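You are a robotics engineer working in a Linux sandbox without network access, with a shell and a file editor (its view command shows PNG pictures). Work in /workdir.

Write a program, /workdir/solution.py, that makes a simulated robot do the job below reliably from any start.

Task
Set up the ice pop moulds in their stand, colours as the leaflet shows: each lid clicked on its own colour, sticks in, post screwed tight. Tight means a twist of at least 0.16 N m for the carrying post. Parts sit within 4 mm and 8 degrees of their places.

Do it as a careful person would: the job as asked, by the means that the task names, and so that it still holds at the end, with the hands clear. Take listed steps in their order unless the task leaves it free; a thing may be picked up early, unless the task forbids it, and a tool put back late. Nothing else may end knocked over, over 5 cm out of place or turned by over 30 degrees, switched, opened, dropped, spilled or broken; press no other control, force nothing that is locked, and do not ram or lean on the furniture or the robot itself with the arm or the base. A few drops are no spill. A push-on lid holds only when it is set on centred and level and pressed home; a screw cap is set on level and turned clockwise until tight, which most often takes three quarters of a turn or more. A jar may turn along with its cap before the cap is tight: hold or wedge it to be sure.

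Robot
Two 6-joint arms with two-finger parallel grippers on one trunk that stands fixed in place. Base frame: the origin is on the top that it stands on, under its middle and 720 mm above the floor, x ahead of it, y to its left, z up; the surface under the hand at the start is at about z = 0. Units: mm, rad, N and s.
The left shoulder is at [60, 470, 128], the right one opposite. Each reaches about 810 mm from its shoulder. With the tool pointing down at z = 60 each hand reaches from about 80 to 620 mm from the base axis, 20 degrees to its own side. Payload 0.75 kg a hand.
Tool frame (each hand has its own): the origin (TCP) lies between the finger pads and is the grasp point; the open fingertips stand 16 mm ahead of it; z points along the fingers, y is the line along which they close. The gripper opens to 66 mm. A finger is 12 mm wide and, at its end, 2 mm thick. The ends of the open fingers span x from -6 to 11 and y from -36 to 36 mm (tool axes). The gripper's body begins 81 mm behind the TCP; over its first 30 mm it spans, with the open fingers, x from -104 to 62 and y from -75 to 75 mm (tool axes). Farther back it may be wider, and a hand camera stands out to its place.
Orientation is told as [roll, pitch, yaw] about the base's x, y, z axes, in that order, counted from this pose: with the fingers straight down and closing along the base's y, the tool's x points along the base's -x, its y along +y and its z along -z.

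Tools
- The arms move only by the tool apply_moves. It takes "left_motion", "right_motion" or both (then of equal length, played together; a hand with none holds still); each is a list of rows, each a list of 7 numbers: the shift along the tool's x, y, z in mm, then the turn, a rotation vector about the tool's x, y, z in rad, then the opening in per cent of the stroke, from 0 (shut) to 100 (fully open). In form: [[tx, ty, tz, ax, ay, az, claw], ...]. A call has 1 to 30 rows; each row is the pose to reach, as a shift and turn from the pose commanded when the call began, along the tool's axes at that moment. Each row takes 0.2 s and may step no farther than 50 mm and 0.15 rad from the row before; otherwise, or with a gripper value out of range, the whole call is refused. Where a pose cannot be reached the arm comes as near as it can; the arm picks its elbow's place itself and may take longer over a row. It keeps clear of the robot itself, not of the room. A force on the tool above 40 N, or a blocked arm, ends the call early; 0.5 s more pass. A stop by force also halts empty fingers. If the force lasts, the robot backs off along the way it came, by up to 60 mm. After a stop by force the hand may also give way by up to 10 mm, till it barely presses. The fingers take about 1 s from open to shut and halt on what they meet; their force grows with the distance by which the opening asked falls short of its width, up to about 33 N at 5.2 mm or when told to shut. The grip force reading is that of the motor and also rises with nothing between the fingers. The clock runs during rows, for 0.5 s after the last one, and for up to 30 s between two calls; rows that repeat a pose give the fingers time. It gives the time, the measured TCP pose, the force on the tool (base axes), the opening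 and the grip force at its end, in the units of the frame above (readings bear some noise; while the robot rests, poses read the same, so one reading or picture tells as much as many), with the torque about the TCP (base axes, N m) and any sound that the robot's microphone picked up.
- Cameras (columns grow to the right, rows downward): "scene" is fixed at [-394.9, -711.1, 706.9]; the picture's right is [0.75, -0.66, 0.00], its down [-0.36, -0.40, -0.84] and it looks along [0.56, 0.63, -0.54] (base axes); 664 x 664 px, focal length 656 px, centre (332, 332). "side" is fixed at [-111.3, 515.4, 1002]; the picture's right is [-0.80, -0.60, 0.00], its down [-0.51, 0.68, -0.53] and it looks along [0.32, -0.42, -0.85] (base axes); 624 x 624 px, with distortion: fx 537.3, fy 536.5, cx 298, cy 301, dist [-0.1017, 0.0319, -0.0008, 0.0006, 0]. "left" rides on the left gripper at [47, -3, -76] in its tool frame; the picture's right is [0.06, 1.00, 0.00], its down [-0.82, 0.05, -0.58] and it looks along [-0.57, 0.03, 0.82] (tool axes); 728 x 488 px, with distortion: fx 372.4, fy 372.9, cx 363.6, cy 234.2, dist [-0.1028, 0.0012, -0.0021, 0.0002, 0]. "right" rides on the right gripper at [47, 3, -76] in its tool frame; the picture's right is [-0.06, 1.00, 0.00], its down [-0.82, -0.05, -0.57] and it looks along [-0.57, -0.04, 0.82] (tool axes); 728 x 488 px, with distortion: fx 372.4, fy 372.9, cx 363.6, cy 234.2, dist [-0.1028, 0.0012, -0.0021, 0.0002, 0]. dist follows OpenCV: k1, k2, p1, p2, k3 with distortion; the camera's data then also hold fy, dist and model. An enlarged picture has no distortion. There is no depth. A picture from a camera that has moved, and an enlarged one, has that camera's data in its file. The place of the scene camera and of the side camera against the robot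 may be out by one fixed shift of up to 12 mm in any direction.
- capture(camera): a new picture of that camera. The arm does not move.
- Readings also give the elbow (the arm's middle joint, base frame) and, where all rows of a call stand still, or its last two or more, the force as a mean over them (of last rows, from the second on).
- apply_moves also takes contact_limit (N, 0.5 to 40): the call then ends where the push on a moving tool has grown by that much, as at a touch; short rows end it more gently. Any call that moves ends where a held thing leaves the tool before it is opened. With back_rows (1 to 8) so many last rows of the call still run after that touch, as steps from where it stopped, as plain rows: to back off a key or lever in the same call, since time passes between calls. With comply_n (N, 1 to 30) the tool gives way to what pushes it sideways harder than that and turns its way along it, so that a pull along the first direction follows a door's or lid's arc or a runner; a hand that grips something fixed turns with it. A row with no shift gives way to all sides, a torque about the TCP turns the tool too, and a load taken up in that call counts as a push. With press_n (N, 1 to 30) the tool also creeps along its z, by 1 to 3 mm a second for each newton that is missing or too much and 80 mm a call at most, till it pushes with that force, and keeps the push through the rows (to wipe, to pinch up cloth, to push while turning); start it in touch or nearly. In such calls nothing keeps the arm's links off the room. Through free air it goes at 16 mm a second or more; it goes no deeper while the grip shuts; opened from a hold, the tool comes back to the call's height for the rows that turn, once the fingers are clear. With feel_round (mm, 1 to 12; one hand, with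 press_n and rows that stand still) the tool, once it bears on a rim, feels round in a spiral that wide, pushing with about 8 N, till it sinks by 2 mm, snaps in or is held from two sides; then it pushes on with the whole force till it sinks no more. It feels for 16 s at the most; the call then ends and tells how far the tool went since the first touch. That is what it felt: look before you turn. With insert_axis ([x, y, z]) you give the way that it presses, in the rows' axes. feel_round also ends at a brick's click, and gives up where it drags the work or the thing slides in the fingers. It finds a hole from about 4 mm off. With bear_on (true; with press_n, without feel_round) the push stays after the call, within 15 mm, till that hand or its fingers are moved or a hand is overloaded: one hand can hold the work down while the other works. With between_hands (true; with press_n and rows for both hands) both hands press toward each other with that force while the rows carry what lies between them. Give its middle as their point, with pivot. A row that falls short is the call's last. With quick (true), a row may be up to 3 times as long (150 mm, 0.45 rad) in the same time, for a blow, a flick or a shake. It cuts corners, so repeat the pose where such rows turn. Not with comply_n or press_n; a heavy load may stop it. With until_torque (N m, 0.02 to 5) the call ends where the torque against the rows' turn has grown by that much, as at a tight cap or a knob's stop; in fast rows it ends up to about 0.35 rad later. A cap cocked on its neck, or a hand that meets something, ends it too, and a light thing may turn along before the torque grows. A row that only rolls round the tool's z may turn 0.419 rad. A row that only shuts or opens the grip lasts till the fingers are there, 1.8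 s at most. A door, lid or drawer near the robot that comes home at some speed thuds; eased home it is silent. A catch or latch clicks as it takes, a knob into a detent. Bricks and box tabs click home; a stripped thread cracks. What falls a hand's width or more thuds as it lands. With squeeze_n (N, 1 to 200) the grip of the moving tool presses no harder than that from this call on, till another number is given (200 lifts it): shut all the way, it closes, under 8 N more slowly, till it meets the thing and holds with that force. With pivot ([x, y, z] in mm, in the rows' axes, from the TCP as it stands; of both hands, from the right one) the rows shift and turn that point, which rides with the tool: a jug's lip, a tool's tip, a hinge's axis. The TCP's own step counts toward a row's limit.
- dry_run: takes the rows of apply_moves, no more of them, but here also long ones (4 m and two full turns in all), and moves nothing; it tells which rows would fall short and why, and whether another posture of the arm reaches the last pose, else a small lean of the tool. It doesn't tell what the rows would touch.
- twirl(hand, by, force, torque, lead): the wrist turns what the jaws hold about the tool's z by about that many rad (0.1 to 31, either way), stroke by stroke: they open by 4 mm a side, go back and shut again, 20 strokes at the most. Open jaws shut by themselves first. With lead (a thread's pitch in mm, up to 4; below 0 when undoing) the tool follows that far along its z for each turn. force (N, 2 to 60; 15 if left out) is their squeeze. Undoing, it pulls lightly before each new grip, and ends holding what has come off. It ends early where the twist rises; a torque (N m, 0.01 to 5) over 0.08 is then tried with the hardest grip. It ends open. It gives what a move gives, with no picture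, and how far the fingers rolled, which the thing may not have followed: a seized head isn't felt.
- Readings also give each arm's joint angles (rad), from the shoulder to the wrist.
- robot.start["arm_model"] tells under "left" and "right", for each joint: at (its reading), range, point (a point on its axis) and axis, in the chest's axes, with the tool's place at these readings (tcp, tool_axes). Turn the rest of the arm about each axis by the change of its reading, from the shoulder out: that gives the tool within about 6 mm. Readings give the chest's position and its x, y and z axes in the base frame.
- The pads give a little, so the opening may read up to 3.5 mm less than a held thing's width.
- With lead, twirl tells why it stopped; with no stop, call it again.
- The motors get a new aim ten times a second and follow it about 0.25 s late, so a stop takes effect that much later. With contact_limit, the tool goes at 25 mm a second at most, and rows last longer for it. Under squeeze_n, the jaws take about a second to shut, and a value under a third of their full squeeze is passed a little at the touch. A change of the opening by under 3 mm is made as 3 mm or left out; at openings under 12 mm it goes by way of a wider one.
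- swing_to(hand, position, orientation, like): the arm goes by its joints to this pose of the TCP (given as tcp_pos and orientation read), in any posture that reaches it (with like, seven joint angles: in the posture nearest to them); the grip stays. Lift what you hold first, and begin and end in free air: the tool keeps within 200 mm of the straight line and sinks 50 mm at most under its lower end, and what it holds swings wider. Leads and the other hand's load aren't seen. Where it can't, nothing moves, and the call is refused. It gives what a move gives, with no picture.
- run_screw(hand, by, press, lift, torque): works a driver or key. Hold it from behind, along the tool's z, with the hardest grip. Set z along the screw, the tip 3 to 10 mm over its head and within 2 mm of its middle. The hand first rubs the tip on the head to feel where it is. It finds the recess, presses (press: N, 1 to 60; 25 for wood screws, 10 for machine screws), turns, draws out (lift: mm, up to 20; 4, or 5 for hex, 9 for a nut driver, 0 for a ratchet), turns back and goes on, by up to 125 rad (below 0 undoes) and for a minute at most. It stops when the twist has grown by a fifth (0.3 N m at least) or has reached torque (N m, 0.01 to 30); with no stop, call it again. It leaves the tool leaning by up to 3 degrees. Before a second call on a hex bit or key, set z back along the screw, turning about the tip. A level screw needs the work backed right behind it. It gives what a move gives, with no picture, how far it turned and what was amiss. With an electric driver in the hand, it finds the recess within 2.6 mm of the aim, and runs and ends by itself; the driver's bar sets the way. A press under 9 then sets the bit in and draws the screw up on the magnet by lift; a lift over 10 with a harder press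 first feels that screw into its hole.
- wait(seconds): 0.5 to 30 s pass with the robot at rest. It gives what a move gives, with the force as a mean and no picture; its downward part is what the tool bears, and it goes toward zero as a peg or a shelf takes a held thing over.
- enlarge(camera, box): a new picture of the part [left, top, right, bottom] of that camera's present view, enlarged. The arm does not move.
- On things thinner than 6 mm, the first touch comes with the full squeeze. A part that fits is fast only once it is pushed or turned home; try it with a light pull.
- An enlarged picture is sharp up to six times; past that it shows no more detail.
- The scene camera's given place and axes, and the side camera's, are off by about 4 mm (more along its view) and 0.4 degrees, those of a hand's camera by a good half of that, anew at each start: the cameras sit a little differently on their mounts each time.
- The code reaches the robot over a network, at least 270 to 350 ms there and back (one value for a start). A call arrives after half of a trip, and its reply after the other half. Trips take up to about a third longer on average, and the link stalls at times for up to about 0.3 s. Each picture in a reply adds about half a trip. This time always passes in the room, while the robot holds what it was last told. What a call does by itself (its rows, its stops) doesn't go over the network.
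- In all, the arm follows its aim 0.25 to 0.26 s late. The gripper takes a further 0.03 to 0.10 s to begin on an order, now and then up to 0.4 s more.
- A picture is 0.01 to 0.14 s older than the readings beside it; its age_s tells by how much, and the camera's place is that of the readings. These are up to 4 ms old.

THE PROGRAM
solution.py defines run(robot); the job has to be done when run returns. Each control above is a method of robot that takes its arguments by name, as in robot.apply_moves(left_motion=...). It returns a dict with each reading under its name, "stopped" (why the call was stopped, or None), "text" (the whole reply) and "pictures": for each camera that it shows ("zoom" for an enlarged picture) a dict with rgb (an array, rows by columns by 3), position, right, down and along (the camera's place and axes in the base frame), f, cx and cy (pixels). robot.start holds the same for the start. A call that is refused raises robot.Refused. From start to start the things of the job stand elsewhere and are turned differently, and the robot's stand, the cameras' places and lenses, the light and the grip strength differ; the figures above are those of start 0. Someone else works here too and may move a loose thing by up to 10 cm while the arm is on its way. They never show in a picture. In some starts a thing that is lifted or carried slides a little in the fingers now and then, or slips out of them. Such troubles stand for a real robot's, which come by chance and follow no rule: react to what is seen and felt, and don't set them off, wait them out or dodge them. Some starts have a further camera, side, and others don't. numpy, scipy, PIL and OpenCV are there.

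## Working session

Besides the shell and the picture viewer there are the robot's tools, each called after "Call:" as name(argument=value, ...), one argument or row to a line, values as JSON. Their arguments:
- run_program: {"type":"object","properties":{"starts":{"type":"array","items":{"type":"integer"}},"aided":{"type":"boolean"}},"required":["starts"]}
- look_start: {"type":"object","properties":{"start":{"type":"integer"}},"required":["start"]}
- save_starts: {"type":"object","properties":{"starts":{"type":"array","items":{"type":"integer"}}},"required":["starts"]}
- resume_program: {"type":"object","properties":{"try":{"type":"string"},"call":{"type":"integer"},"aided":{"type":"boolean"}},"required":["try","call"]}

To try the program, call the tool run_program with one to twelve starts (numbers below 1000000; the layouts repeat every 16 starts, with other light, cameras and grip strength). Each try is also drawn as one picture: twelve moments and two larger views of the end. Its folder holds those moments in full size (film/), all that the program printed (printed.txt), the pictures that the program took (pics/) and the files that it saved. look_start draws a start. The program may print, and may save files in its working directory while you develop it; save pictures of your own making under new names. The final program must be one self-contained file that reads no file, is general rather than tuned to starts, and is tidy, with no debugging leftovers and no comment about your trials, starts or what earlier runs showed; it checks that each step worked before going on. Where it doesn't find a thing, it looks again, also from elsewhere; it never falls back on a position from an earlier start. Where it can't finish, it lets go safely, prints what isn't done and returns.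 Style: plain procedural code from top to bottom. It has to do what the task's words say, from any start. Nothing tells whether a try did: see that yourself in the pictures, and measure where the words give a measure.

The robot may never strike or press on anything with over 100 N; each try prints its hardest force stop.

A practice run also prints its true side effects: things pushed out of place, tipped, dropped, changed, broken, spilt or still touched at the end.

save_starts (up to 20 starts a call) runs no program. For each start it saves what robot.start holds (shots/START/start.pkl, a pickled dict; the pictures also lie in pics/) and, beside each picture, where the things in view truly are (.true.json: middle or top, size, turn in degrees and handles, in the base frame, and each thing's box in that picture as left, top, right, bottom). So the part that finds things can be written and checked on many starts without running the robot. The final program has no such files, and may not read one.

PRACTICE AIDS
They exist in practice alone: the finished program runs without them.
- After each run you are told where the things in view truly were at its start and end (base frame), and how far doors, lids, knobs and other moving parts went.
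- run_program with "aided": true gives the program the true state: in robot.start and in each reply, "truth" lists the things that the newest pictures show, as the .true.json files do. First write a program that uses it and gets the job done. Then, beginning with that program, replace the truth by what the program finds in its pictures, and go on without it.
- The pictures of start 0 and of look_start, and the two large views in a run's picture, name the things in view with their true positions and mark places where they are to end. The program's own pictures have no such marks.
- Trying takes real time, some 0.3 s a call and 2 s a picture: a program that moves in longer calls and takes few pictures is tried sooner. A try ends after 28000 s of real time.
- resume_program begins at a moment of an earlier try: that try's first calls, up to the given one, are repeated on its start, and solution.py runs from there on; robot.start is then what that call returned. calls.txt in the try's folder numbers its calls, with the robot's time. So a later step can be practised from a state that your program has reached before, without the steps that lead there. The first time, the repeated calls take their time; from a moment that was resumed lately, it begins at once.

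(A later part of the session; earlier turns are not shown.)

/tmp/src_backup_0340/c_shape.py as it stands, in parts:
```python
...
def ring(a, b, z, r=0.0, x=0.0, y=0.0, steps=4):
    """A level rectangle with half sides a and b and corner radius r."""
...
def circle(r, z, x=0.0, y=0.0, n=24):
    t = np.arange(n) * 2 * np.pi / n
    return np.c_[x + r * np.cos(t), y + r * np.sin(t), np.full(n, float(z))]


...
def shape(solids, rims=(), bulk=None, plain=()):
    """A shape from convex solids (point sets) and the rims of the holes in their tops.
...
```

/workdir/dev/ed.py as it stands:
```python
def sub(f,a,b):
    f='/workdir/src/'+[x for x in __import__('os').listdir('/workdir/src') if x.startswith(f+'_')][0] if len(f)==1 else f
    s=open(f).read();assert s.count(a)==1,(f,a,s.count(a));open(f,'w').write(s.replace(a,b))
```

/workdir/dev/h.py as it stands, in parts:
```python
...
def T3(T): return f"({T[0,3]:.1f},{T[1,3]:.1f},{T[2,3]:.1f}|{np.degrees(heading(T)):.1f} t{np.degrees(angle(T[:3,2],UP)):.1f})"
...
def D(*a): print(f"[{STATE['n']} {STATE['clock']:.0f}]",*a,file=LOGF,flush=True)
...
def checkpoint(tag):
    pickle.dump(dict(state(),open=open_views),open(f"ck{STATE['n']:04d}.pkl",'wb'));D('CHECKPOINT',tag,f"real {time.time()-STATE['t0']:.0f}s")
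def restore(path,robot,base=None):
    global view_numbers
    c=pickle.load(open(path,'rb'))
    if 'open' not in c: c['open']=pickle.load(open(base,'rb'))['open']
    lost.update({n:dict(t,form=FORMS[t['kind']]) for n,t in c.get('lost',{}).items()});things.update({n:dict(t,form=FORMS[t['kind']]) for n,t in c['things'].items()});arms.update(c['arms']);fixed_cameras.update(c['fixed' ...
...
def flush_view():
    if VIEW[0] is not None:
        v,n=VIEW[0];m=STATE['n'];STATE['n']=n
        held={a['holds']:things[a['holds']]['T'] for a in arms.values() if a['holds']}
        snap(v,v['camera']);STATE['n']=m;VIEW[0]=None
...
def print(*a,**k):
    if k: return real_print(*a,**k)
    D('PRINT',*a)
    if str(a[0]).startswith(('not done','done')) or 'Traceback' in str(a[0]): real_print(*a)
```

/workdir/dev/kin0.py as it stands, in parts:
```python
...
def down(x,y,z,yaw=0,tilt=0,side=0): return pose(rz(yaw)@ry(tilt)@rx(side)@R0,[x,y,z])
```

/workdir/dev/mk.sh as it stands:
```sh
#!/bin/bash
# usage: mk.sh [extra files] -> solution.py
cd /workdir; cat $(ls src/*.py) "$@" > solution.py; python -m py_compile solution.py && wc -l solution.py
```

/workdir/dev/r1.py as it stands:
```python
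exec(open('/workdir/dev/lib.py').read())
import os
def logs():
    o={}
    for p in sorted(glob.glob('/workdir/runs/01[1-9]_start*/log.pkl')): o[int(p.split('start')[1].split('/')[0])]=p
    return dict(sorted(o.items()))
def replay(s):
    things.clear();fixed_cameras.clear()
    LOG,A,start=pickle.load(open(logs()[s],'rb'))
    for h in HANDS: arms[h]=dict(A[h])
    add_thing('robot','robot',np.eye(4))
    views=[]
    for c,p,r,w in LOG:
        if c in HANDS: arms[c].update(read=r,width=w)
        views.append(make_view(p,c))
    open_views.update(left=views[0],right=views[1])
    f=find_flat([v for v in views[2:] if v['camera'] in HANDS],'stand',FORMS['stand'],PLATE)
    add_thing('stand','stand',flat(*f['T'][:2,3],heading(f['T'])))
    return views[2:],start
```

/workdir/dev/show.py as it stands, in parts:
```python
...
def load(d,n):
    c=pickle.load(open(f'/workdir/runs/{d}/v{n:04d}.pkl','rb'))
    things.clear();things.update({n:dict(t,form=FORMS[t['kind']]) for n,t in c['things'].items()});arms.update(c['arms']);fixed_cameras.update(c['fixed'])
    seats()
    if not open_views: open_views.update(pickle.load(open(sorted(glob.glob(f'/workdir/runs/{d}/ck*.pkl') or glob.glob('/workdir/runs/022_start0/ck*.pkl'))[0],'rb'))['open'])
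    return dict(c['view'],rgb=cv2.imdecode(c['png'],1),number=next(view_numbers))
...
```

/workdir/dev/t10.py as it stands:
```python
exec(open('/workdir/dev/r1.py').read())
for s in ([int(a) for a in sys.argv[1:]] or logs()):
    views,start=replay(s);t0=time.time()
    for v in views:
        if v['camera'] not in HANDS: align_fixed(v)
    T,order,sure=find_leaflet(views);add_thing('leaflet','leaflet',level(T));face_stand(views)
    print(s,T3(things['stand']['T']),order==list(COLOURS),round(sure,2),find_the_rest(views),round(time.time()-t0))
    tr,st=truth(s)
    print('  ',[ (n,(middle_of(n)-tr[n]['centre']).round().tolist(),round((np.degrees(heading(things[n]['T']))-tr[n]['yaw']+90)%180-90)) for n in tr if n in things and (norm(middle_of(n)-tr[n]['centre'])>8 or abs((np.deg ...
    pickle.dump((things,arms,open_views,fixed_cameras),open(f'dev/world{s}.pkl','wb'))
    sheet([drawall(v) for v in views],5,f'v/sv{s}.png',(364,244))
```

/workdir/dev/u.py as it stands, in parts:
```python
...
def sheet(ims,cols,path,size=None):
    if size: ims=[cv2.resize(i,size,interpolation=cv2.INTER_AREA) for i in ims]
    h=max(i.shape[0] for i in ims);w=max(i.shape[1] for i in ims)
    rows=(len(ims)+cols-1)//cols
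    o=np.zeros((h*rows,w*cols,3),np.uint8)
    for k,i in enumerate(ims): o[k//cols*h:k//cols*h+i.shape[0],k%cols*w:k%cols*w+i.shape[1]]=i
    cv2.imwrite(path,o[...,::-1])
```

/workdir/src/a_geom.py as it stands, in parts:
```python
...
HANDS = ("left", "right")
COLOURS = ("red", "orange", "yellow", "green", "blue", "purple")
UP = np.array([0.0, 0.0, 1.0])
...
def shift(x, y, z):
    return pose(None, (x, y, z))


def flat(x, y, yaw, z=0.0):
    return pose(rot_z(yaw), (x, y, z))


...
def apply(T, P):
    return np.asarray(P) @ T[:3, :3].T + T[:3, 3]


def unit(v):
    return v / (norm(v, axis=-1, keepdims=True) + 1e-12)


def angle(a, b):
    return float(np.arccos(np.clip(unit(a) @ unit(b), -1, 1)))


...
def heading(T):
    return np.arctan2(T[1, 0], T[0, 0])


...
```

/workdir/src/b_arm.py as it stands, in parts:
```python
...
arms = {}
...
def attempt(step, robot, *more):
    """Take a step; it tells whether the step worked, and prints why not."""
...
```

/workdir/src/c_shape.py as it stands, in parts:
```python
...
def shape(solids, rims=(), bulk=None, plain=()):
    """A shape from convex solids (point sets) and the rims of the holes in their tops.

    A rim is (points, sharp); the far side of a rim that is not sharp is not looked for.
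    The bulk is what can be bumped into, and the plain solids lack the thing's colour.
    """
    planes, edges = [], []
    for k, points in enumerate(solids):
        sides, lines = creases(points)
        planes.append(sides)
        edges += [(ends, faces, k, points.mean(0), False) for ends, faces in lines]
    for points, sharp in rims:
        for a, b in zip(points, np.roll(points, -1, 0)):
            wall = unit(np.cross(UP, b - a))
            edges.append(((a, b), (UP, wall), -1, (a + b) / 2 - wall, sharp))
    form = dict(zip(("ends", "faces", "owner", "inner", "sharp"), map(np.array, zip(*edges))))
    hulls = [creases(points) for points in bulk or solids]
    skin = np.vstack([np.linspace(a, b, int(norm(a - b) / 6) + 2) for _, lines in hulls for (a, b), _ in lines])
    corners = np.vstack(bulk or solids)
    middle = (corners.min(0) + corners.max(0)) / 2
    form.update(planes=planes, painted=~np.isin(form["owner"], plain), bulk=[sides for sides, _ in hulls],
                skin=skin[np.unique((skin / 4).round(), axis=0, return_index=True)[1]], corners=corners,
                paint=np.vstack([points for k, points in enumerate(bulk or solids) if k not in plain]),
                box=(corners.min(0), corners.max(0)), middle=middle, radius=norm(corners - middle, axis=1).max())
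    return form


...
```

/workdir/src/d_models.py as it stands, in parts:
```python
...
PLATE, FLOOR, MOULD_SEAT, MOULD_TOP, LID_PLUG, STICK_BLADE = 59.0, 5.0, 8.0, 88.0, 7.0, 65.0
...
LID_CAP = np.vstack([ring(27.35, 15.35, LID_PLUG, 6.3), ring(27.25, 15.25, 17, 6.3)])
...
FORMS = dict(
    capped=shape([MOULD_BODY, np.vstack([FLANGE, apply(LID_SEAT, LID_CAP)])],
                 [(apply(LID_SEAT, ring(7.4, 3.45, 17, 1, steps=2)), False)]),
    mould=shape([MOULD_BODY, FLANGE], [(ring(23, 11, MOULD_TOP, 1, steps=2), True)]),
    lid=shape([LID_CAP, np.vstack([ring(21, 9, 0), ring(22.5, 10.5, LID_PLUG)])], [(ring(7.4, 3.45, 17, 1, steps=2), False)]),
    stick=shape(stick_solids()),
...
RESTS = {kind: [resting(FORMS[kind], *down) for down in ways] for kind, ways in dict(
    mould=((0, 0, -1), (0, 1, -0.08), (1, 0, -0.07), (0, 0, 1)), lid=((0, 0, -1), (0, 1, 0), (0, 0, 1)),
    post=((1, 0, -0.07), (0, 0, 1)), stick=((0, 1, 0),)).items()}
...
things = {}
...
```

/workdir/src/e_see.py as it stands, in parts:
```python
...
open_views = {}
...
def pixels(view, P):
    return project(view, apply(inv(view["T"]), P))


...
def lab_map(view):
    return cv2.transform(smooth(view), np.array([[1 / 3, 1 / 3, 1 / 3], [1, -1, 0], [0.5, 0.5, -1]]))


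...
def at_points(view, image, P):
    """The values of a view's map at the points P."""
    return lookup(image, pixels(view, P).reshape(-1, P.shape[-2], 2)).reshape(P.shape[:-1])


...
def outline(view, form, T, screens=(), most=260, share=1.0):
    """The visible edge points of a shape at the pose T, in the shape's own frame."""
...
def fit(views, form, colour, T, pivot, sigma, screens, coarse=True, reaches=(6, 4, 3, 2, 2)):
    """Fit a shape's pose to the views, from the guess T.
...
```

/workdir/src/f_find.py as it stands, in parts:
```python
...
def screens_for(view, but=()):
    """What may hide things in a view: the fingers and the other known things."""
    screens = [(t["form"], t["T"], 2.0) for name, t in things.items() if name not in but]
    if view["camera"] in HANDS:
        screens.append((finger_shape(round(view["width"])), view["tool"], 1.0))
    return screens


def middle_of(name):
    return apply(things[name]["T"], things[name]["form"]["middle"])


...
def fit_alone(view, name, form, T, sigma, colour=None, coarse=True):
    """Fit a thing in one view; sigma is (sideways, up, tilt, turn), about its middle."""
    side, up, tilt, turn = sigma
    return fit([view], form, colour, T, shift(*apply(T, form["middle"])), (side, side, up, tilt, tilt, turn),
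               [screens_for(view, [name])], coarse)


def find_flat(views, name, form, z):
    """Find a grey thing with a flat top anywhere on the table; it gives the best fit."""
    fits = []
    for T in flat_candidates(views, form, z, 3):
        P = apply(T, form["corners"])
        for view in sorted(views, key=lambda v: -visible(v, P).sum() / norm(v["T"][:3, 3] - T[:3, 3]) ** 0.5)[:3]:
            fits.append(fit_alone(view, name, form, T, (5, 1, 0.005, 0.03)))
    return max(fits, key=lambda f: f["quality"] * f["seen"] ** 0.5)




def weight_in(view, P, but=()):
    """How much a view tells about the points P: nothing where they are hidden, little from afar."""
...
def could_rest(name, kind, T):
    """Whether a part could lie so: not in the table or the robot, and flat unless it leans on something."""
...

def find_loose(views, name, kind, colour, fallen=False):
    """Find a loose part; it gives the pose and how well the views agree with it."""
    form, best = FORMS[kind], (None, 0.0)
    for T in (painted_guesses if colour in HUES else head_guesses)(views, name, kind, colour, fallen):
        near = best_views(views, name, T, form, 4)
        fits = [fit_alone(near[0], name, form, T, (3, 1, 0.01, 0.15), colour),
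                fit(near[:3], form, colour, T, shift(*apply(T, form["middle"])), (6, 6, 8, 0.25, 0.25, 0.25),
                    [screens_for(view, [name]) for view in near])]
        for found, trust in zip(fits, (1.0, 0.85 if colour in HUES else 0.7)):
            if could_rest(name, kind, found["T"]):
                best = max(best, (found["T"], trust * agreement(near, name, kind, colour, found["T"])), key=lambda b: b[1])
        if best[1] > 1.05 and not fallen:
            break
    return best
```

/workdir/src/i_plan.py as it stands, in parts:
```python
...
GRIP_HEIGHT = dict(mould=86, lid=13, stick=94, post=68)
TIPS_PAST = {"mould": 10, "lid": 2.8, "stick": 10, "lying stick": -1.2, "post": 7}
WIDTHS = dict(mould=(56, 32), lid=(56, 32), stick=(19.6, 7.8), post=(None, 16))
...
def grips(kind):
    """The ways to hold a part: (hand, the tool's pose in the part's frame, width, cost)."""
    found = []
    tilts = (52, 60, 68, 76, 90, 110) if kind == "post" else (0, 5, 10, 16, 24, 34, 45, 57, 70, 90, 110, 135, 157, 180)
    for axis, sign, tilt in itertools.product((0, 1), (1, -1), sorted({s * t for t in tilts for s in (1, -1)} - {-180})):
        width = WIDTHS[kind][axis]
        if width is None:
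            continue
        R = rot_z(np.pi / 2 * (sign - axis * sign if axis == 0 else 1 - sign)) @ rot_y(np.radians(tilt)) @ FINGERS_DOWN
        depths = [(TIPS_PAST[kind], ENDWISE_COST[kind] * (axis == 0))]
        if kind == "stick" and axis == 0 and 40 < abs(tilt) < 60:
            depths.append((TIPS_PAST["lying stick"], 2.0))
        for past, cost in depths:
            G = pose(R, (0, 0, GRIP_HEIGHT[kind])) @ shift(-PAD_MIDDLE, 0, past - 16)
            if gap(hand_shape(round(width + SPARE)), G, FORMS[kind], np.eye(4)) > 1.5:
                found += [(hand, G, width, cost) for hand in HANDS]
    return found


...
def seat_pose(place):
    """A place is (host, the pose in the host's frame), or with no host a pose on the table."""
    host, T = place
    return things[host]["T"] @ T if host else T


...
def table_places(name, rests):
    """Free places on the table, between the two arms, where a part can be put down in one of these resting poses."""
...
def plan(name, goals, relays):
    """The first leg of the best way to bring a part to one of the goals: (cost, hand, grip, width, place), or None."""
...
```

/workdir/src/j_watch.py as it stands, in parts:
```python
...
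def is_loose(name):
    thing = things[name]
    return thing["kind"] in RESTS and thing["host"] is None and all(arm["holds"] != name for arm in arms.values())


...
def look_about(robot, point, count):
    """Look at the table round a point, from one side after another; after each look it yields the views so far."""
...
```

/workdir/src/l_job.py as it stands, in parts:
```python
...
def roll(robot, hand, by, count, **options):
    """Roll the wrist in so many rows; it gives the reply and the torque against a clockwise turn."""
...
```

```bash
cd /workdir; python - <<'E'
exec(open('dev/ed.py').read())
sub('i','TIPS_PAST = {"mould": 10, "lid": 2.8, "stick": 10, "lying stick": -1.2, "post": 7}','TIPS_PAST = dict(mould=10, lid=2.8, stick=10, post=7)\nSHALLOW = -1.2')
sub('i','(0, 5, 10, 16, 24, 34, 45, 57, 70, 90, 110, 135, 157, 180)','(0, 5, 10, 16, 24, 34, 45, 57, 70, 90, 110, 123, 135, 146, 160, 180)')
sub('i','''        if kind == "stick" and axis == 0 and 40 < abs(tilt) < 60:
            depths.append((TIPS_PAST["lying stick"], 2.0))''','''        if axis == 0 and (kind == "stick" and 40 < abs(tilt) < 60 or kind == "lid" and abs(tilt) > 100):
            depths.append((SHALLOW, 2.0))''')
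E
cat > dev/exp14.py <<'E'
def real_run(robot):
    restore('/workdir/runs/038_start34/ck0427.pkl',robot);STATE['fits']=1
    for name in ('red lid','yellow lid'):
        for rest in RESTS['lid'][2:3]:
            for k in range(3):
                if name not in things: attempt(find_again,robot,name)
                leg=plan(name,table_places(name,[rest]),table_places(name,RESTS['lid'][1:2]))
                D('plan',name,T3(things[name]['T']),leg and (round(leg[0],1),leg[1],gd(leg[2]),T3(seat_pose(leg[4]))))
                if leg and attempt(carry,robot,name,*leg[1:]) and angle(leg[4][1][2,:3],rest[2,:3])<0.1: break
    for name in ('red lid','yellow lid'):
        if name in things:
            for v in look_about(robot,middle_of(name),4): pass
    flush_view();checkpoint('end')
E
cat > /tmp/a.py <<'E'
exec(open('/workdir/dev/lib.py').read())
c=pickle.load(open('/workdir/runs/038_start34/ck0427.pkl','rb'))
things.update({n:dict(t,form=FORMS[t['kind']]) for n,t in c['things'].items()});arms.update(c['arms']);open_views.update(c['open'])
def gd(G): return f"{'xy'[int(abs(G[1,1])>.5)]}{np.degrees(np.arctan2(G[2,0],-G[2,2])):.0f}"
for name in ('red lid','yellow lid'):
    t=time.time();leg=plan(name,table_places(name,RESTS['lid'][2:3]),table_places(name,RESTS['lid'][1:2]))
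    print(name,leg and (round(leg[0],1),leg[1],gd(leg[2]),T3(seat_pose(leg[4]))),time.time()-t)
E
python /tmp/a.py; dev/mk.sh dev/h.py dev/exp14.py
```

```text
red lid (np.float64(9.9), 'right', 'x-90', '(265.8,-262.6,15.4|-150.0 t90.6)') 87.17337465286255
yellow lid (np.float64(7.1), 'right', 'x-146', '(190.0,-270.0,17.0|-120.0 t180.0)') 44.14895534515381
2298 solution.py
```

Call:
resume_program(
  try="038_start34",
  call=427,
)

```text
start 34: the program ran to its end; ended at 1452 s after 87 calls; force stops 0; side effects: none; picture: runs/039_start34/film.png
truly, at the start (base frame, mm): red mould middle [395.0, 516.0, 44.0], turned -53.0 degrees; pop stick middle [96.0, -141.0, 61.0], turned -78.0 degrees; orange mould middle [433.0, 239.0, 44.0], turned 59.0 degrees; pop stick middle [105.0, -185.0, 61.0], turned -78.0 degrees; yellow mould middle [409.0, 148.0, 44.0], turned -53.0 degrees; pop stick middle [114.0, -229.0, 61.0], turned -78.0 degrees; green mould middle [431.0, 346.0, 44.0], turned -107.0 degrees; pop stick middle [52.0, -150.0, 61.0], turned -78.0 degrees; blue mould middle [99.0, 238.0, 44.0], turned 123.0 degrees; pop stick middle [62.0, -194.0, 61.0], turned -78.0 degrees; purple mould middle [181.0, 364.0, 44.0], turned -114.0 degrees; pop stick middle [71.0, -238.0, 61.0], turned -78.0 degrees; red lid middle [533.0, -326.0, 9.0], turned 54.0 degrees; orange lid middle [163.0, -352.0, 9.0], turned 111.0 degrees; yellow lid middle [335.0, -317.0, 9.0], turned 87.0 degrees; green lid middle [404.0, 33.0, 9.0], turned 164.0 degrees
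truly, at the end (base frame, mm): red mould middle [315.0, 154.0, 52.0], turned -90.0 degrees; pop stick middle [96.0, -141.0, 61.0], turned -78.0 degrees; orange mould middle [316.0, 70.0, 52.0], turned -90.0 degrees; pop stick middle [105.0, -185.0, 61.0], turned -78.0 degrees; yellow mould middle [316.0, -16.0, 52.0], turned -90.0 degrees; pop stick middle [114.0, -229.0, 61.0], turned -78.0 degrees; green mould middle [236.0, 154.0, 52.0], turned -90.0 degrees; pop stick middle [52.0, -150.0, 61.0], turned -78.0 degrees; blue mould middle [235.0, 69.0, 52.0], turned 90.0 degrees; pop stick middle [62.0, -194.0, 61.0], turned -78.0 degrees; purple mould middle [234.0, -16.0, 52.0], turned -90.0 degrees; pop stick middle [71.0, -238.0, 61.0], turned -78.0 degrees; red lid middle [162.0, -116.0, 16.0], turned 55.0 degrees; orange lid middle [163.0, -352.0, 9.0], turned 111.0 degrees; yellow lid middle [185.0, -267.0, 9.0], turned -120.0 degrees; green lid middle [404.0, 33.0, 9.0], turned 164.0 degrees
```

```bash
cd /workdir; cat runs/039_start34/dev.txt | cut -c1-130 | grep -v -e 'stops so' -e settle -e 'pick$' -e let_go -e line_up| head -70; python dev/show.py 039_start34:l4 -c 2 -r 1 -s 0.8
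```

```text
[427 0] plan red lid (166.2,-114.2,15.6|-148.5 t92.2) (np.float64(9.9), 'right', 'x-90', '(265.8,-262.6,15.4|-150.0 t90.6)')
[431 1168]     fit lid q0.84 n119 seen0.62 [-0.2  4.  -3.1] [-1.3 -1.4  2.9]
[434 1173]     fit lid q0.73 n120 seen0.63 [ 0.5 -0.4  1.7] [-1.2 -0.6 -0.2]
[435 1176]   jaws right 0 -> 56.4 32.6
[439 1186]     fit lid q0.71 n114 seen0.62 [-0.1  0.5  0.3] [-1.9  0.5  2.5]
[439 1186]   load True [16.6  1.2 12.8] axis [-57.2  -3.   -1. ]
[441 1189]     fit lid q0.74 n119 seen0.62 [ 0.1 -0.  -0. ] [-0.5  0.1  0.3]
[441 1189]   load True [16.7  1.2 12.7] axis [-57.2  -3.2  -0.8]
[443 1194]   lower -1 -> -0.0 True F [1.2 1.4 1.9]
[444 1195]   jaws right 66.0 -> 66.0 0.0
[446 1197]     fit lid q0.77 n115 seen0.64 [-2.1  1.1  2.7] [-2.1 -1.6  3.1]
[446 1197] plan red lid (263.1,-261.9,17.5|-146.9 t88.0) (np.float64(7.7), 'right', 'x-146', '(170.0,-120.0,17.0|-150.0 t180.0)')
[449 1236]     fit lid q0.71 n183 seen1.00 [ 0.9 -2.5 -4.5] [ 3.3  3.  -1. ]
[449 1236]     fit lid q0.66 n96 seen0.79 [ 0.2 -2.2 -1.3] [-0.1  0.2  2.2]
[449 1236]     fit lid q0.99 n69 seen0.38 [ 0.2  2.9 -0.2] [-2.1 -0.5 -4.8]
[452 1242]     fit lid q0.70 n181 seen1.00 [-1.3  2.6  1.6] [ 0.5  0.2 -0.2]
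[454 1246]   jaws right 0 -> 54.8 32.9
[459 1260]     fit lid q0.64 n157 seen0.95 [ 0.2  0.6 -0.9] [-0.   1.8  0. ]
[459 1260]     fit lid q0.62 n152 seen0.95 [ 0.4  0.9 -1.3] [0.7 2.  0.2]
[459 1260]     fit lid q0.64 n158 seen0.95 [ 0.2  0.6 -0.9] [0.  1.8 0. ]
[459 1260]     fit lid q0.69 n168 seen0.94 [ 0.4 -0.3 -1.6] [-5.8  1.8 -2.2]
[459 1260]   load True [11.4 -1.7  5.2] axis [-30.5   6.2  48.1]
[459 1260] PRINT there is no room for that grip on the red lid
[459 1260] plan red lid (168.5,-123.3,38.7|-151.3 t174.0) (np.float64(10.1), 'right', 'x-148', '(177.4,-124.2,15.4|60.0 t90.6)')
[463 1304]     fit lid q0.63 n154 seen0.94 [-0.3  0.3  1.3] [ 0.8 -0.9  0. ]
[463 1304]     fit lid q0.66 n158 seen0.92 [-0.5  0.8  1.7] [ 5.6 -1.   1.8]
[463 1304]     fit lid q0.62 n153 seen0.94 [-0.3  0.3  1.3] [ 0.8 -0.9  0. ]
[463 1304]     fit lid q0.66 n159 seen0.92 [-0.5  0.8  1.7] [ 5.6 -1.   1.8]
[463 1304]   load False [11.4 -1.7  5.2] axis [-30.5   6.2  48.1]
[465 1307]     fit lid q0.64 n157 seen0.94 [-0.2  0.1  0.5] [-0.1 -1.2  0.1]
[465 1307]     fit lid q0.63 n151 seen0.92 [-0.5  0.4  1.6] [ 3.  -1.3  0.8]
[465 1307]     fit lid q0.67 n161 seen0.92 [-0.6  0.8  1.8] [ 5.9 -1.4  2. ]
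[465 1307]     fit lid q0.64 n157 seen0.94 [-0.2  0.1  0.5] [-0.1 -1.2  0.1]
[465 1307]     fit lid q0.63 n148 seen0.91 [-0.5  0.4  1.6] [ 3.1 -1.3  0.9]
[465 1307]     fit lid q0.68 n162 seen0.92 [-0.6  0.8  1.8] [ 5.9 -1.4  2. ]
[465 1307]   load False [11.4 -1.7  5.2] axis [-30.5   6.2  48.1]
[467 1312]   lower -1 -> 0.4 True F [1.8 1.8 1.2]
[468 1313]   jaws right 66.0 -> 65.6 0.0
[470 1315]     fit lid q0.73 n190 seen1.00 [-0.7  0.9 -0. ] [-1.9 -1.2 -3.4]
[470 1315] plan yellow lid (273.3,-364.7,16.0|25.1 t94.2) (np.float64(6.9), 'right', 'x-146', '(190.0,-270.0,17.0|-120.0 t180.0)')
[473 1353]     fit lid q0.77 n199 seen1.00 [ 1.3 -3.3  1. ] [-1.9 -1.9  4. ]
[473 1353]     fit lid q0.60 n66 seen0.66 [-0.5  0.6  0. ] [ 0.4  0.1 -5.6]
[476 1358]     fit lid q0.55 n143 seen1.00 [-0.2 -1.   0.5] [1.5 1.7 1.5]
[478 1363]   jaws right 0 -> 54.8 32.6
[483 1377]     fit lid q0.62 n149 seen0.92 [1.7 0.2 1.8] [0.4 0.7 0. ]
[483 1377]     fit lid q0.67 n164 seen0.95 [1.8 0.6 1.6] [3.2 0.9 1. ]
[483 1377]     fit lid q0.65 n155 seen0.91 [1.7 0.1 1.7] [ 0.2  0.6 -0. ]
[483 1377]     fit lid q0.65 n161 seen0.95 [1.9 0.7 1.4] [3.1 1.  0.9]
[483 1377]   load False [11.   0.   6.7] axis [-32.   -0.1  47.5]
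[485 1380]     fit lid q0.62 n146 seen0.91 [1.8 0.  1.5] [ 0.   0.5 -0. ]
[485 1380]     fit lid q0.63 n155 seen0.95 [1.8 0.4 2. ] [2.  2.4 0.6]
[485 1380]     fit lid q0.61 n151 seen0.95 [1.8 0.3 1.9] [2.6 3.1 0.7]
[485 1380]     fit lid q0.62 n147 seen0.91 [1.8 0.  1.5] [ 0.   0.5 -0. ]
[485 1380]     fit lid q0.62 n153 seen0.95 [1.8 0.4 2. ] [2.  2.4 0.6]
[485 1380]     fit lid q0.62 n152 seen0.95 [1.8 0.4 1.9] [2.7 3.2 0.7]
[485 1380]   load False [11.   0.   6.7] axis [-32.   -0.1  47.5]
[487 1385]   lower -1 -> 2.6 True F [-1.2 -3.4 13.7]
[488 1387]   jaws right 66.0 -> 65.6 0.1
[490 1389]     fit lid q0.57 n145 seen1.00 [-4.1  3.1 -1.3] [2.1 4.5 0.1]
[514 1451] CHECKPOINT end real 530s
[514 1451] END real 530s {'robot': '(0.0,0.0,0.0|0.0 t0.0)', 'stand': '(280.2,66.9,1.6|89.7 t0.0)', 'leaflet': '(484.4,153.5,0.0|0
```

View /workdir/v/a.png

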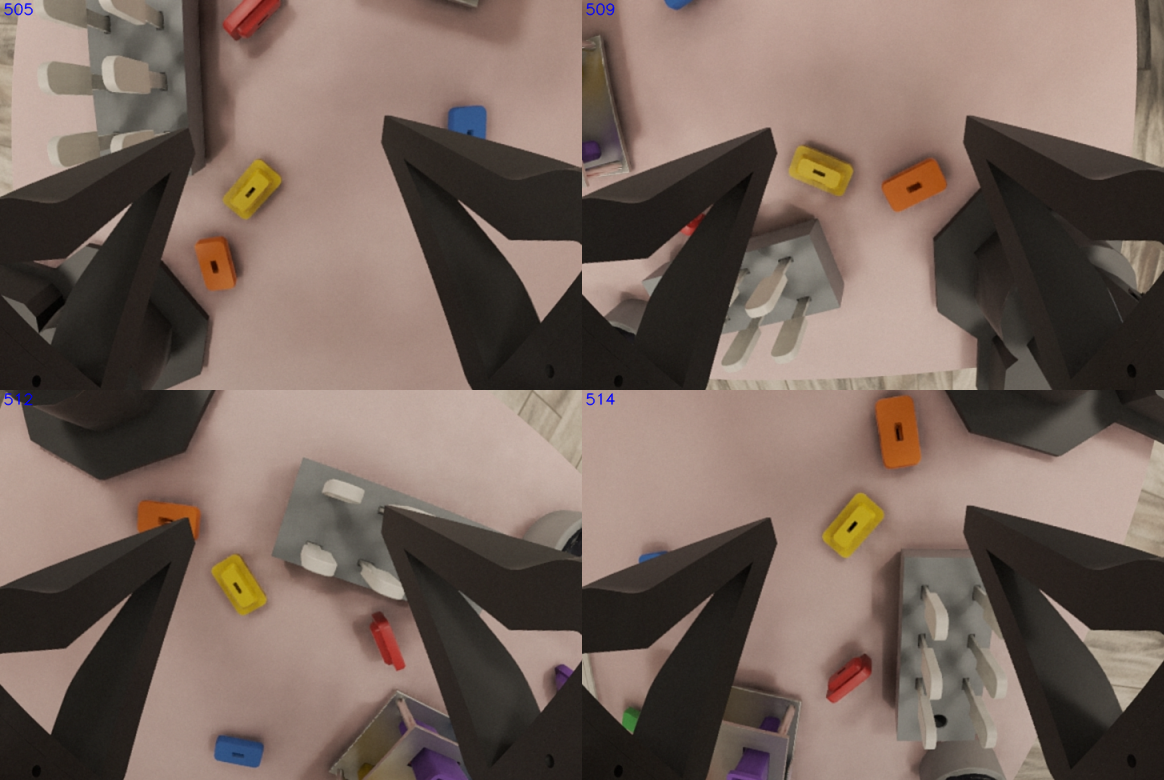

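```bash
cd /workdir; cat > /tmp/a.py <<'E'
exec(open('/workdir/dev/show.py').read().split("if __name__")[0])
ims=[]
for d,n,name in (('039_start34',490,'yellow lid'),('039_start34',485,'yellow lid'),('039_start34',476,'yellow lid'),('039_start34',452,'red lid'),('039_start34',434,'red lid'),('039_start34',470,'red lid')):
    v=load(d,n);T=things[name]['T']
    f=fit([v],FORMS['lid'],things[name]['colour'],T,T@shift(0,0,10),(4,4,4,.06,.06,.06),[screens_for(v,[name])])
    u=pixels(v,apply(f['T'],FORMS['lid']['corners']));c=((u.max(0)+u.min(0))/2).astype(int);h=int(np.ptp(u,axis=0).max()/2+15)
    k=480/(2*h);M=np.array([[k,0,-k*(c[0]-h)],[0,k,-k*(c[1]-h)]])
    im=cv2.warpAffine(v['rgb'],M,(480,480),flags=cv2.INTER_CUBIC)
    e=outline(v,FORMS['lid'],f['T'],screens_for(v,[name]),150)
    for p in pixels(v,apply(f['T'],e['X'])): cv2.circle(im,tuple((M@np.r_[p,1]).astype(int).tolist()),1,(0,0,255),-1)
    ims.append(im);print(n,f['quality'])
sheet(ims,3,'/workdir/v/a.png')
E
python /tmp/a.py
```

```text
490 0.5945945945945946
485 0.6219512195121951
476 0.5576923076923077
452 0.7076923076923077
434 0.7212121212121212
470 0.7307692307692307
```

View /workdir/v/a.png

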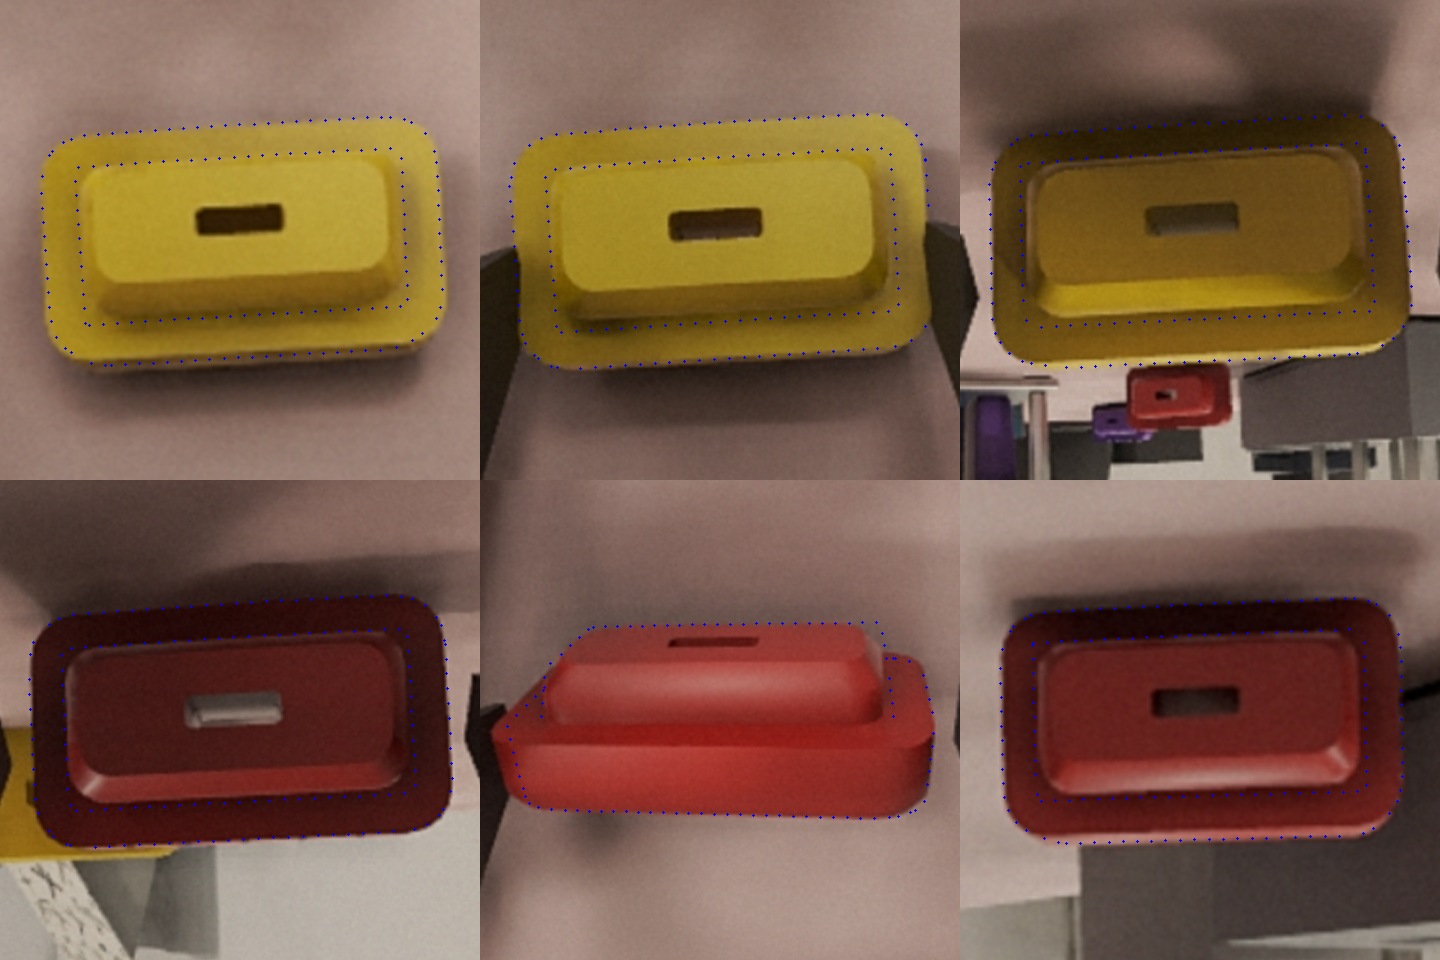

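```bash
cd /workdir; python - <<'E'
exec(open('dev/ed.py').read())
sub('d','''    lid=shape([LID_CAP, np.vstack([ring(21, 9, 0), ring(22.5, 10.5, LID_PLUG)])], [(ring(7.4, 3.45, 17, 1, steps=2), False)]),''',
'''    lid=shape([LID_CAP, np.vstack([ring(19.3, 7.5, 0, 3.5, steps=2), ring(21.7, 9.8, LID_PLUG, 4.3, steps=2)])],
              [(ring(7.4, 3.45, 17, 1, steps=2), False), (ring(5.7, 1.85, 0)[::-1], True)]),''')
sub('c','''        for a, b in zip(points, np.roll(points, -1, 0)):
            wall = unit(np.cross(UP, b - a))
            edges.append(((a, b), (UP, wall), -1, (a + b) / 2 - wall, sharp))''','''        face = unit(np.cross(points[1] - points[0], points[2] - points[1]))
        for a, b in zip(points, np.roll(points, -1, 0)):
            wall = unit(np.cross(face, b - a))
            edges.append(((a, b), (face, wall), -1, (a + b) / 2 - wall, sharp))''')
sub('c','''and the rims of the holes in their tops.

    A rim is (points, sharp); the far side''','''and the rims of the holes in their faces.

    A rim is (anticlockwise points, sharp); the far side''')
E
python /tmp/a.py
cat > dev/t26.py <<'E'
exec(open('/workdir/dev/show.py').read().split("if __name__")[0])
def relief(view,name,T):
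    # T: upright pose
    P=np.array([np.vstack([np.linspace(a,b,6) for a,b in zip(R,np.roll(R,-1,0))]) for R in (ring(20+d,8.3+d,17) for d in np.arange(-2,2.6,.5))])
    P=apply(T,P);w=weight_in(view,P[4],[name])>0
    if w.mean()<.7: return None
    L=at_points(view,lab_map(view)[...,0],P)
    c=np.ptp(L,axis=0)/(L.mean(0)+10)
    return np.percentile(c[w],[30,50,70])
for d in ('039_start34','037_start34','037_start35','037_start21','037_start22'):
    have=sorted(int(f[-8:-4]) for f in glob.glob(f'/workdir/runs/{d}/v*.pkl'))
    res=collections.defaultdict(list)
    for n in ([h for h in have if h>=490] if d[:3]=='039' else [h for h in have if 68<h<300][::4]):
        v=load(d,n)
        if v['camera'] not in HANDS: continue
        for c in COLOURS:
            name=c+' lid'
            if name not in things or not is_loose(name) or abs(things[name]['T'][2,2])<.9: continue
            T=things[name]['T'];flip=T[2,2]<0
            T=flat(*T[:2,3],heading(T),-5 if flip else 0)
            dist=norm(v['T'][:3,3]-T[:3,3])
            if dist>450 or weight_in(v,apply(T,FORMS['lid']['corners']),[name]).min()==0: continue
            f=fit_alone(v,name,FORMS['lid'],T,(5,1,.01,.1),c)
            r=relief(v,name,f['T'])
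            if r is not None and f['quality']>.6: res[name,flip].append((round(dist),*r.round(3).tolist()))
    for k,r in res.items():
        print(d,k,r if k[1] else (len(r),np.array(r).max(0)[1:],np.median(r,0)[1:].round(3)))
E
np_print=1 python dev/t26.py
```

```text
490 0.756
485 0.8125
476 0.8538461538461538
452 0.926923076923077
434 0.8072289156626506
470 0.9230769230769231
039_start34 ('yellow lid', np.True_) [(162, 0.172, 0.223, 0.243), (296, 0.094, 0.115, 0.188), (294, 0.119, 0.192, 0.223), (300, 0.118, 0.146, 0.153), (286, 0.111, 0.123, 0.154)]
039_start34 ('blue lid', np.False_) (2, array([0.01, 0.01, 0.02]), array([0.01, 0.01, 0.02]))
039_start34 ('green lid', np.False_) (1, array([0.02, 0.02, 0.03]), array([0.02, 0.02, 0.03]))
039_start34 ('orange lid', np.False_) (3, array([0.02, 0.03, 0.03]), array([0.02, 0.02, 0.03]))
037_start34 ('blue lid', np.False_) (1, array([0.02, 0.03, 0.03]), array([0.02, 0.03, 0.03]))
037_start34 ('green lid', np.False_) (2, array([0.01, 0.01, 0.02]), array([0.01, 0.01, 0.02]))
037_start34 ('yellow lid', np.False_) (1, array([0.  , 0.01, 0.02]), array([0.  , 0.01, 0.02]))
037_start34 ('red lid', np.False_) (1, array([0.03, 0.04, 0.06]), array([0.03, 0.04, 0.06]))
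037_start21 ('red lid', np.False_) (2, array([0.01, 0.01, 0.02]), array([0.01, 0.01, 0.01]))
037_start21 ('purple lid', np.False_) (1, array([0.01, 0.01, 0.01]), array([0.01, 0.01, 0.01]))
037_start22 ('blue lid', np.False_) (2, array([0.01, 0.02, 0.02]), array([0.01, 0.01, 0.02]))
```

```bash
cd /workdir; python - <<'E'
exec(open('dev/ed.py').read())
sub('f','''def find_loose(views''','''def right_way_up(view, name, T):
    """Whether a lid that lies level shows the shading of its plug just if it is taken to be upside down."""
    rings = [ring(20 + d, 8.3 + d, 17 if T[2, 2] > 0 else 4) for d in np.arange(-2, 2.6, 0.5)]
    P = apply(T, [np.linspace(R, np.roll(R, 1, 0), 6).reshape(-1, 3) for R in rings])
    light = at_points(view, lab_map(view)[..., 0], P)
    steps = (np.ptp(light, axis=0) / (light.mean(0) + 10))[weight_in(view, P[4], [name]) > 0]
    return abs(T[2, 2]) < 0.8 or (len(steps) > 8 and np.median(steps) > 0.07) == (T[2, 2] < 0)


def find_loose(views''')
sub('f','''            if could_rest(name, kind, found["T"]):
''','''            if kind == "lid" and fallen and not right_way_up(near[0], name, found["T"]):
                trust *= 0.6
            if could_rest(name, kind, found["T"]):
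''')
sub('f','''    return max(fits, key=lambda f: f["quality"] * f["seen"] ** 0.5)




''','''    return max(fits, key=lambda f: f["quality"] * f["seen"] ** 0.5)


''')
E
cat > dev/t26.py <<'E'
exec(open('/workdir/dev/show.py').read().split("if __name__")[0])
for d,ns,names in (('037_start34',(305,307),['red']),('037_start34',(307,),['red','yellow','blue']),('037_start35',(548,551),['orange']),('037_start35',(555,557),['orange']),
      ('039_start34',(505,509),['yellow','red','orange']),('039_start34',(512,514),['yellow','red','orange','blue']),('039_start34',(505,),['yellow']),('039_start34',(514,),['yellow','red']),('039_start34',(490,),['yellow']),('039_start34',(470,),['red'])):
    have=sorted(int(f[-8:-4]) for f in glob.glob(f'/workdir/runs/{d}/v*.pkl'))
    for c in names:
        vs=[load(d,min(have,key=lambda h:abs(h-n))) for n in ns];name=c+' lid';old=things.pop(name,None)
        T,s=find_loose(vs,name,'lid',c,True)
        print(d,ns,name,T is not None and T3(T),round(s,2),'was',old and T3(old['T']))
E
python dev/t26.py
```

```text
037_start34 (305, 307) red lid (517.2,-278.3,0.8|48.1 t0.4) 1.21 was None
037_start34 (307,) red lid (517.2,-278.3,0.8|48.1 t0.4) 1.18 was None
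037_start34 (307,) yellow lid (340.2,-317.4,1.0|86.4 t0.1) 1.14 was (338.2,-315.5,0.5|86.5 t0.2)
037_start34 (307,) blue lid (372.5,-176.7,0.2|107.6 t0.2) 1.14 was (368.1,-182.0,-0.9|106.4 t1.3)
037_start35 (548, 551) orange lid (205.7,-468.8,0.6|75.1 t0.2) 1.21 was None
037_start35 (555, 557) orange lid (205.3,-469.2,0.6|75.1 t0.2) 1.22 was None
039_start34 (505, 509) yellow lid (186.9,-266.1,17.3|59.8 t179.9) 1.12 was (186.9,-267.3,15.6|-119.8 t175.1)
039_start34 (505, 509) red lid (156.8,-107.6,15.5|-135.7 t90.3) 0.84 was (176.3,-124.0,15.9|56.6 t92.6)
039_start34 (505, 509) orange lid (167.9,-351.5,0.8|111.5 t0.1) 1.06 was (165.1,-350.8,-1.2|108.0 t0.4)
039_start34 (512, 514) yellow lid (187.5,-268.7,16.8|60.3 t179.5) 1.14 was (186.9,-267.3,15.6|-119.8 t175.1)
039_start34 (512, 514) red lid (171.5,-123.0,15.5|55.2 t89.6) 1.1 was (176.3,-124.0,15.9|56.6 t92.6)
039_start34 (512, 514) orange lid (166.4,-352.7,1.1|111.4 t0.5) 1.13 was (165.1,-350.8,-1.2|108.0 t0.4)
039_start34 (512, 514) blue lid (368.7,-178.8,-0.0|108.2 t0.2) 1.15 was (368.1,-182.0,-0.9|106.4 t1.3)
039_start34 (505,) yellow lid (186.9,-266.1,17.3|59.8 t179.9) 1.11 was (186.9,-267.3,15.6|-119.8 t175.1)
039_start34 (514,) yellow lid (188.9,-269.0,18.6|59.6 t179.9) 1.09 was (186.9,-267.3,15.6|-119.8 t175.1)
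039_start34 (514,) red lid (173.5,-123.2,15.5|55.1 t90.5) 1.08 was (176.3,-124.0,15.9|56.6 t92.6)
039_start34 (490,) yellow lid (187.8,-267.3,19.9|59.9 t179.8) 1.08 was (190.0,-270.0,17.0|-120.0 t180.0)
039_start34 (470,) red lid (176.1,-124.2,15.4|54.8 t90.8) 1.12 was (177.4,-124.2,15.4|60.0 t90.6)
```

```bash
cd /workdir; timeout 560 python dev/t10.py 0 3 8 10 2>&1 | cut -c1-260; dev/mk.sh dev/h.py
```

```text
0 (275.1,68.0,0.0|89.2 t0.0) True 0.85 [] 51
   [('orange lid', [-9.0, -2.0, -1.0], 0)] (269.3,-491.0,7.7|117.3 t86.2)
3 (277.5,-31.0,0.0|89.5 t0.0) True 0.88 [] 58
   [] (119.4,3.8,7.9|138.6 t86.1)
Traceback (most recent call last):
  File "/workdir/dev/t10.py", line 3, in <module>
    views,start=replay(s);t0=time.time()
                ~~~~~~^^^
  File "<string>", line 9, in replay
KeyError: 8
2296 solution.py
```

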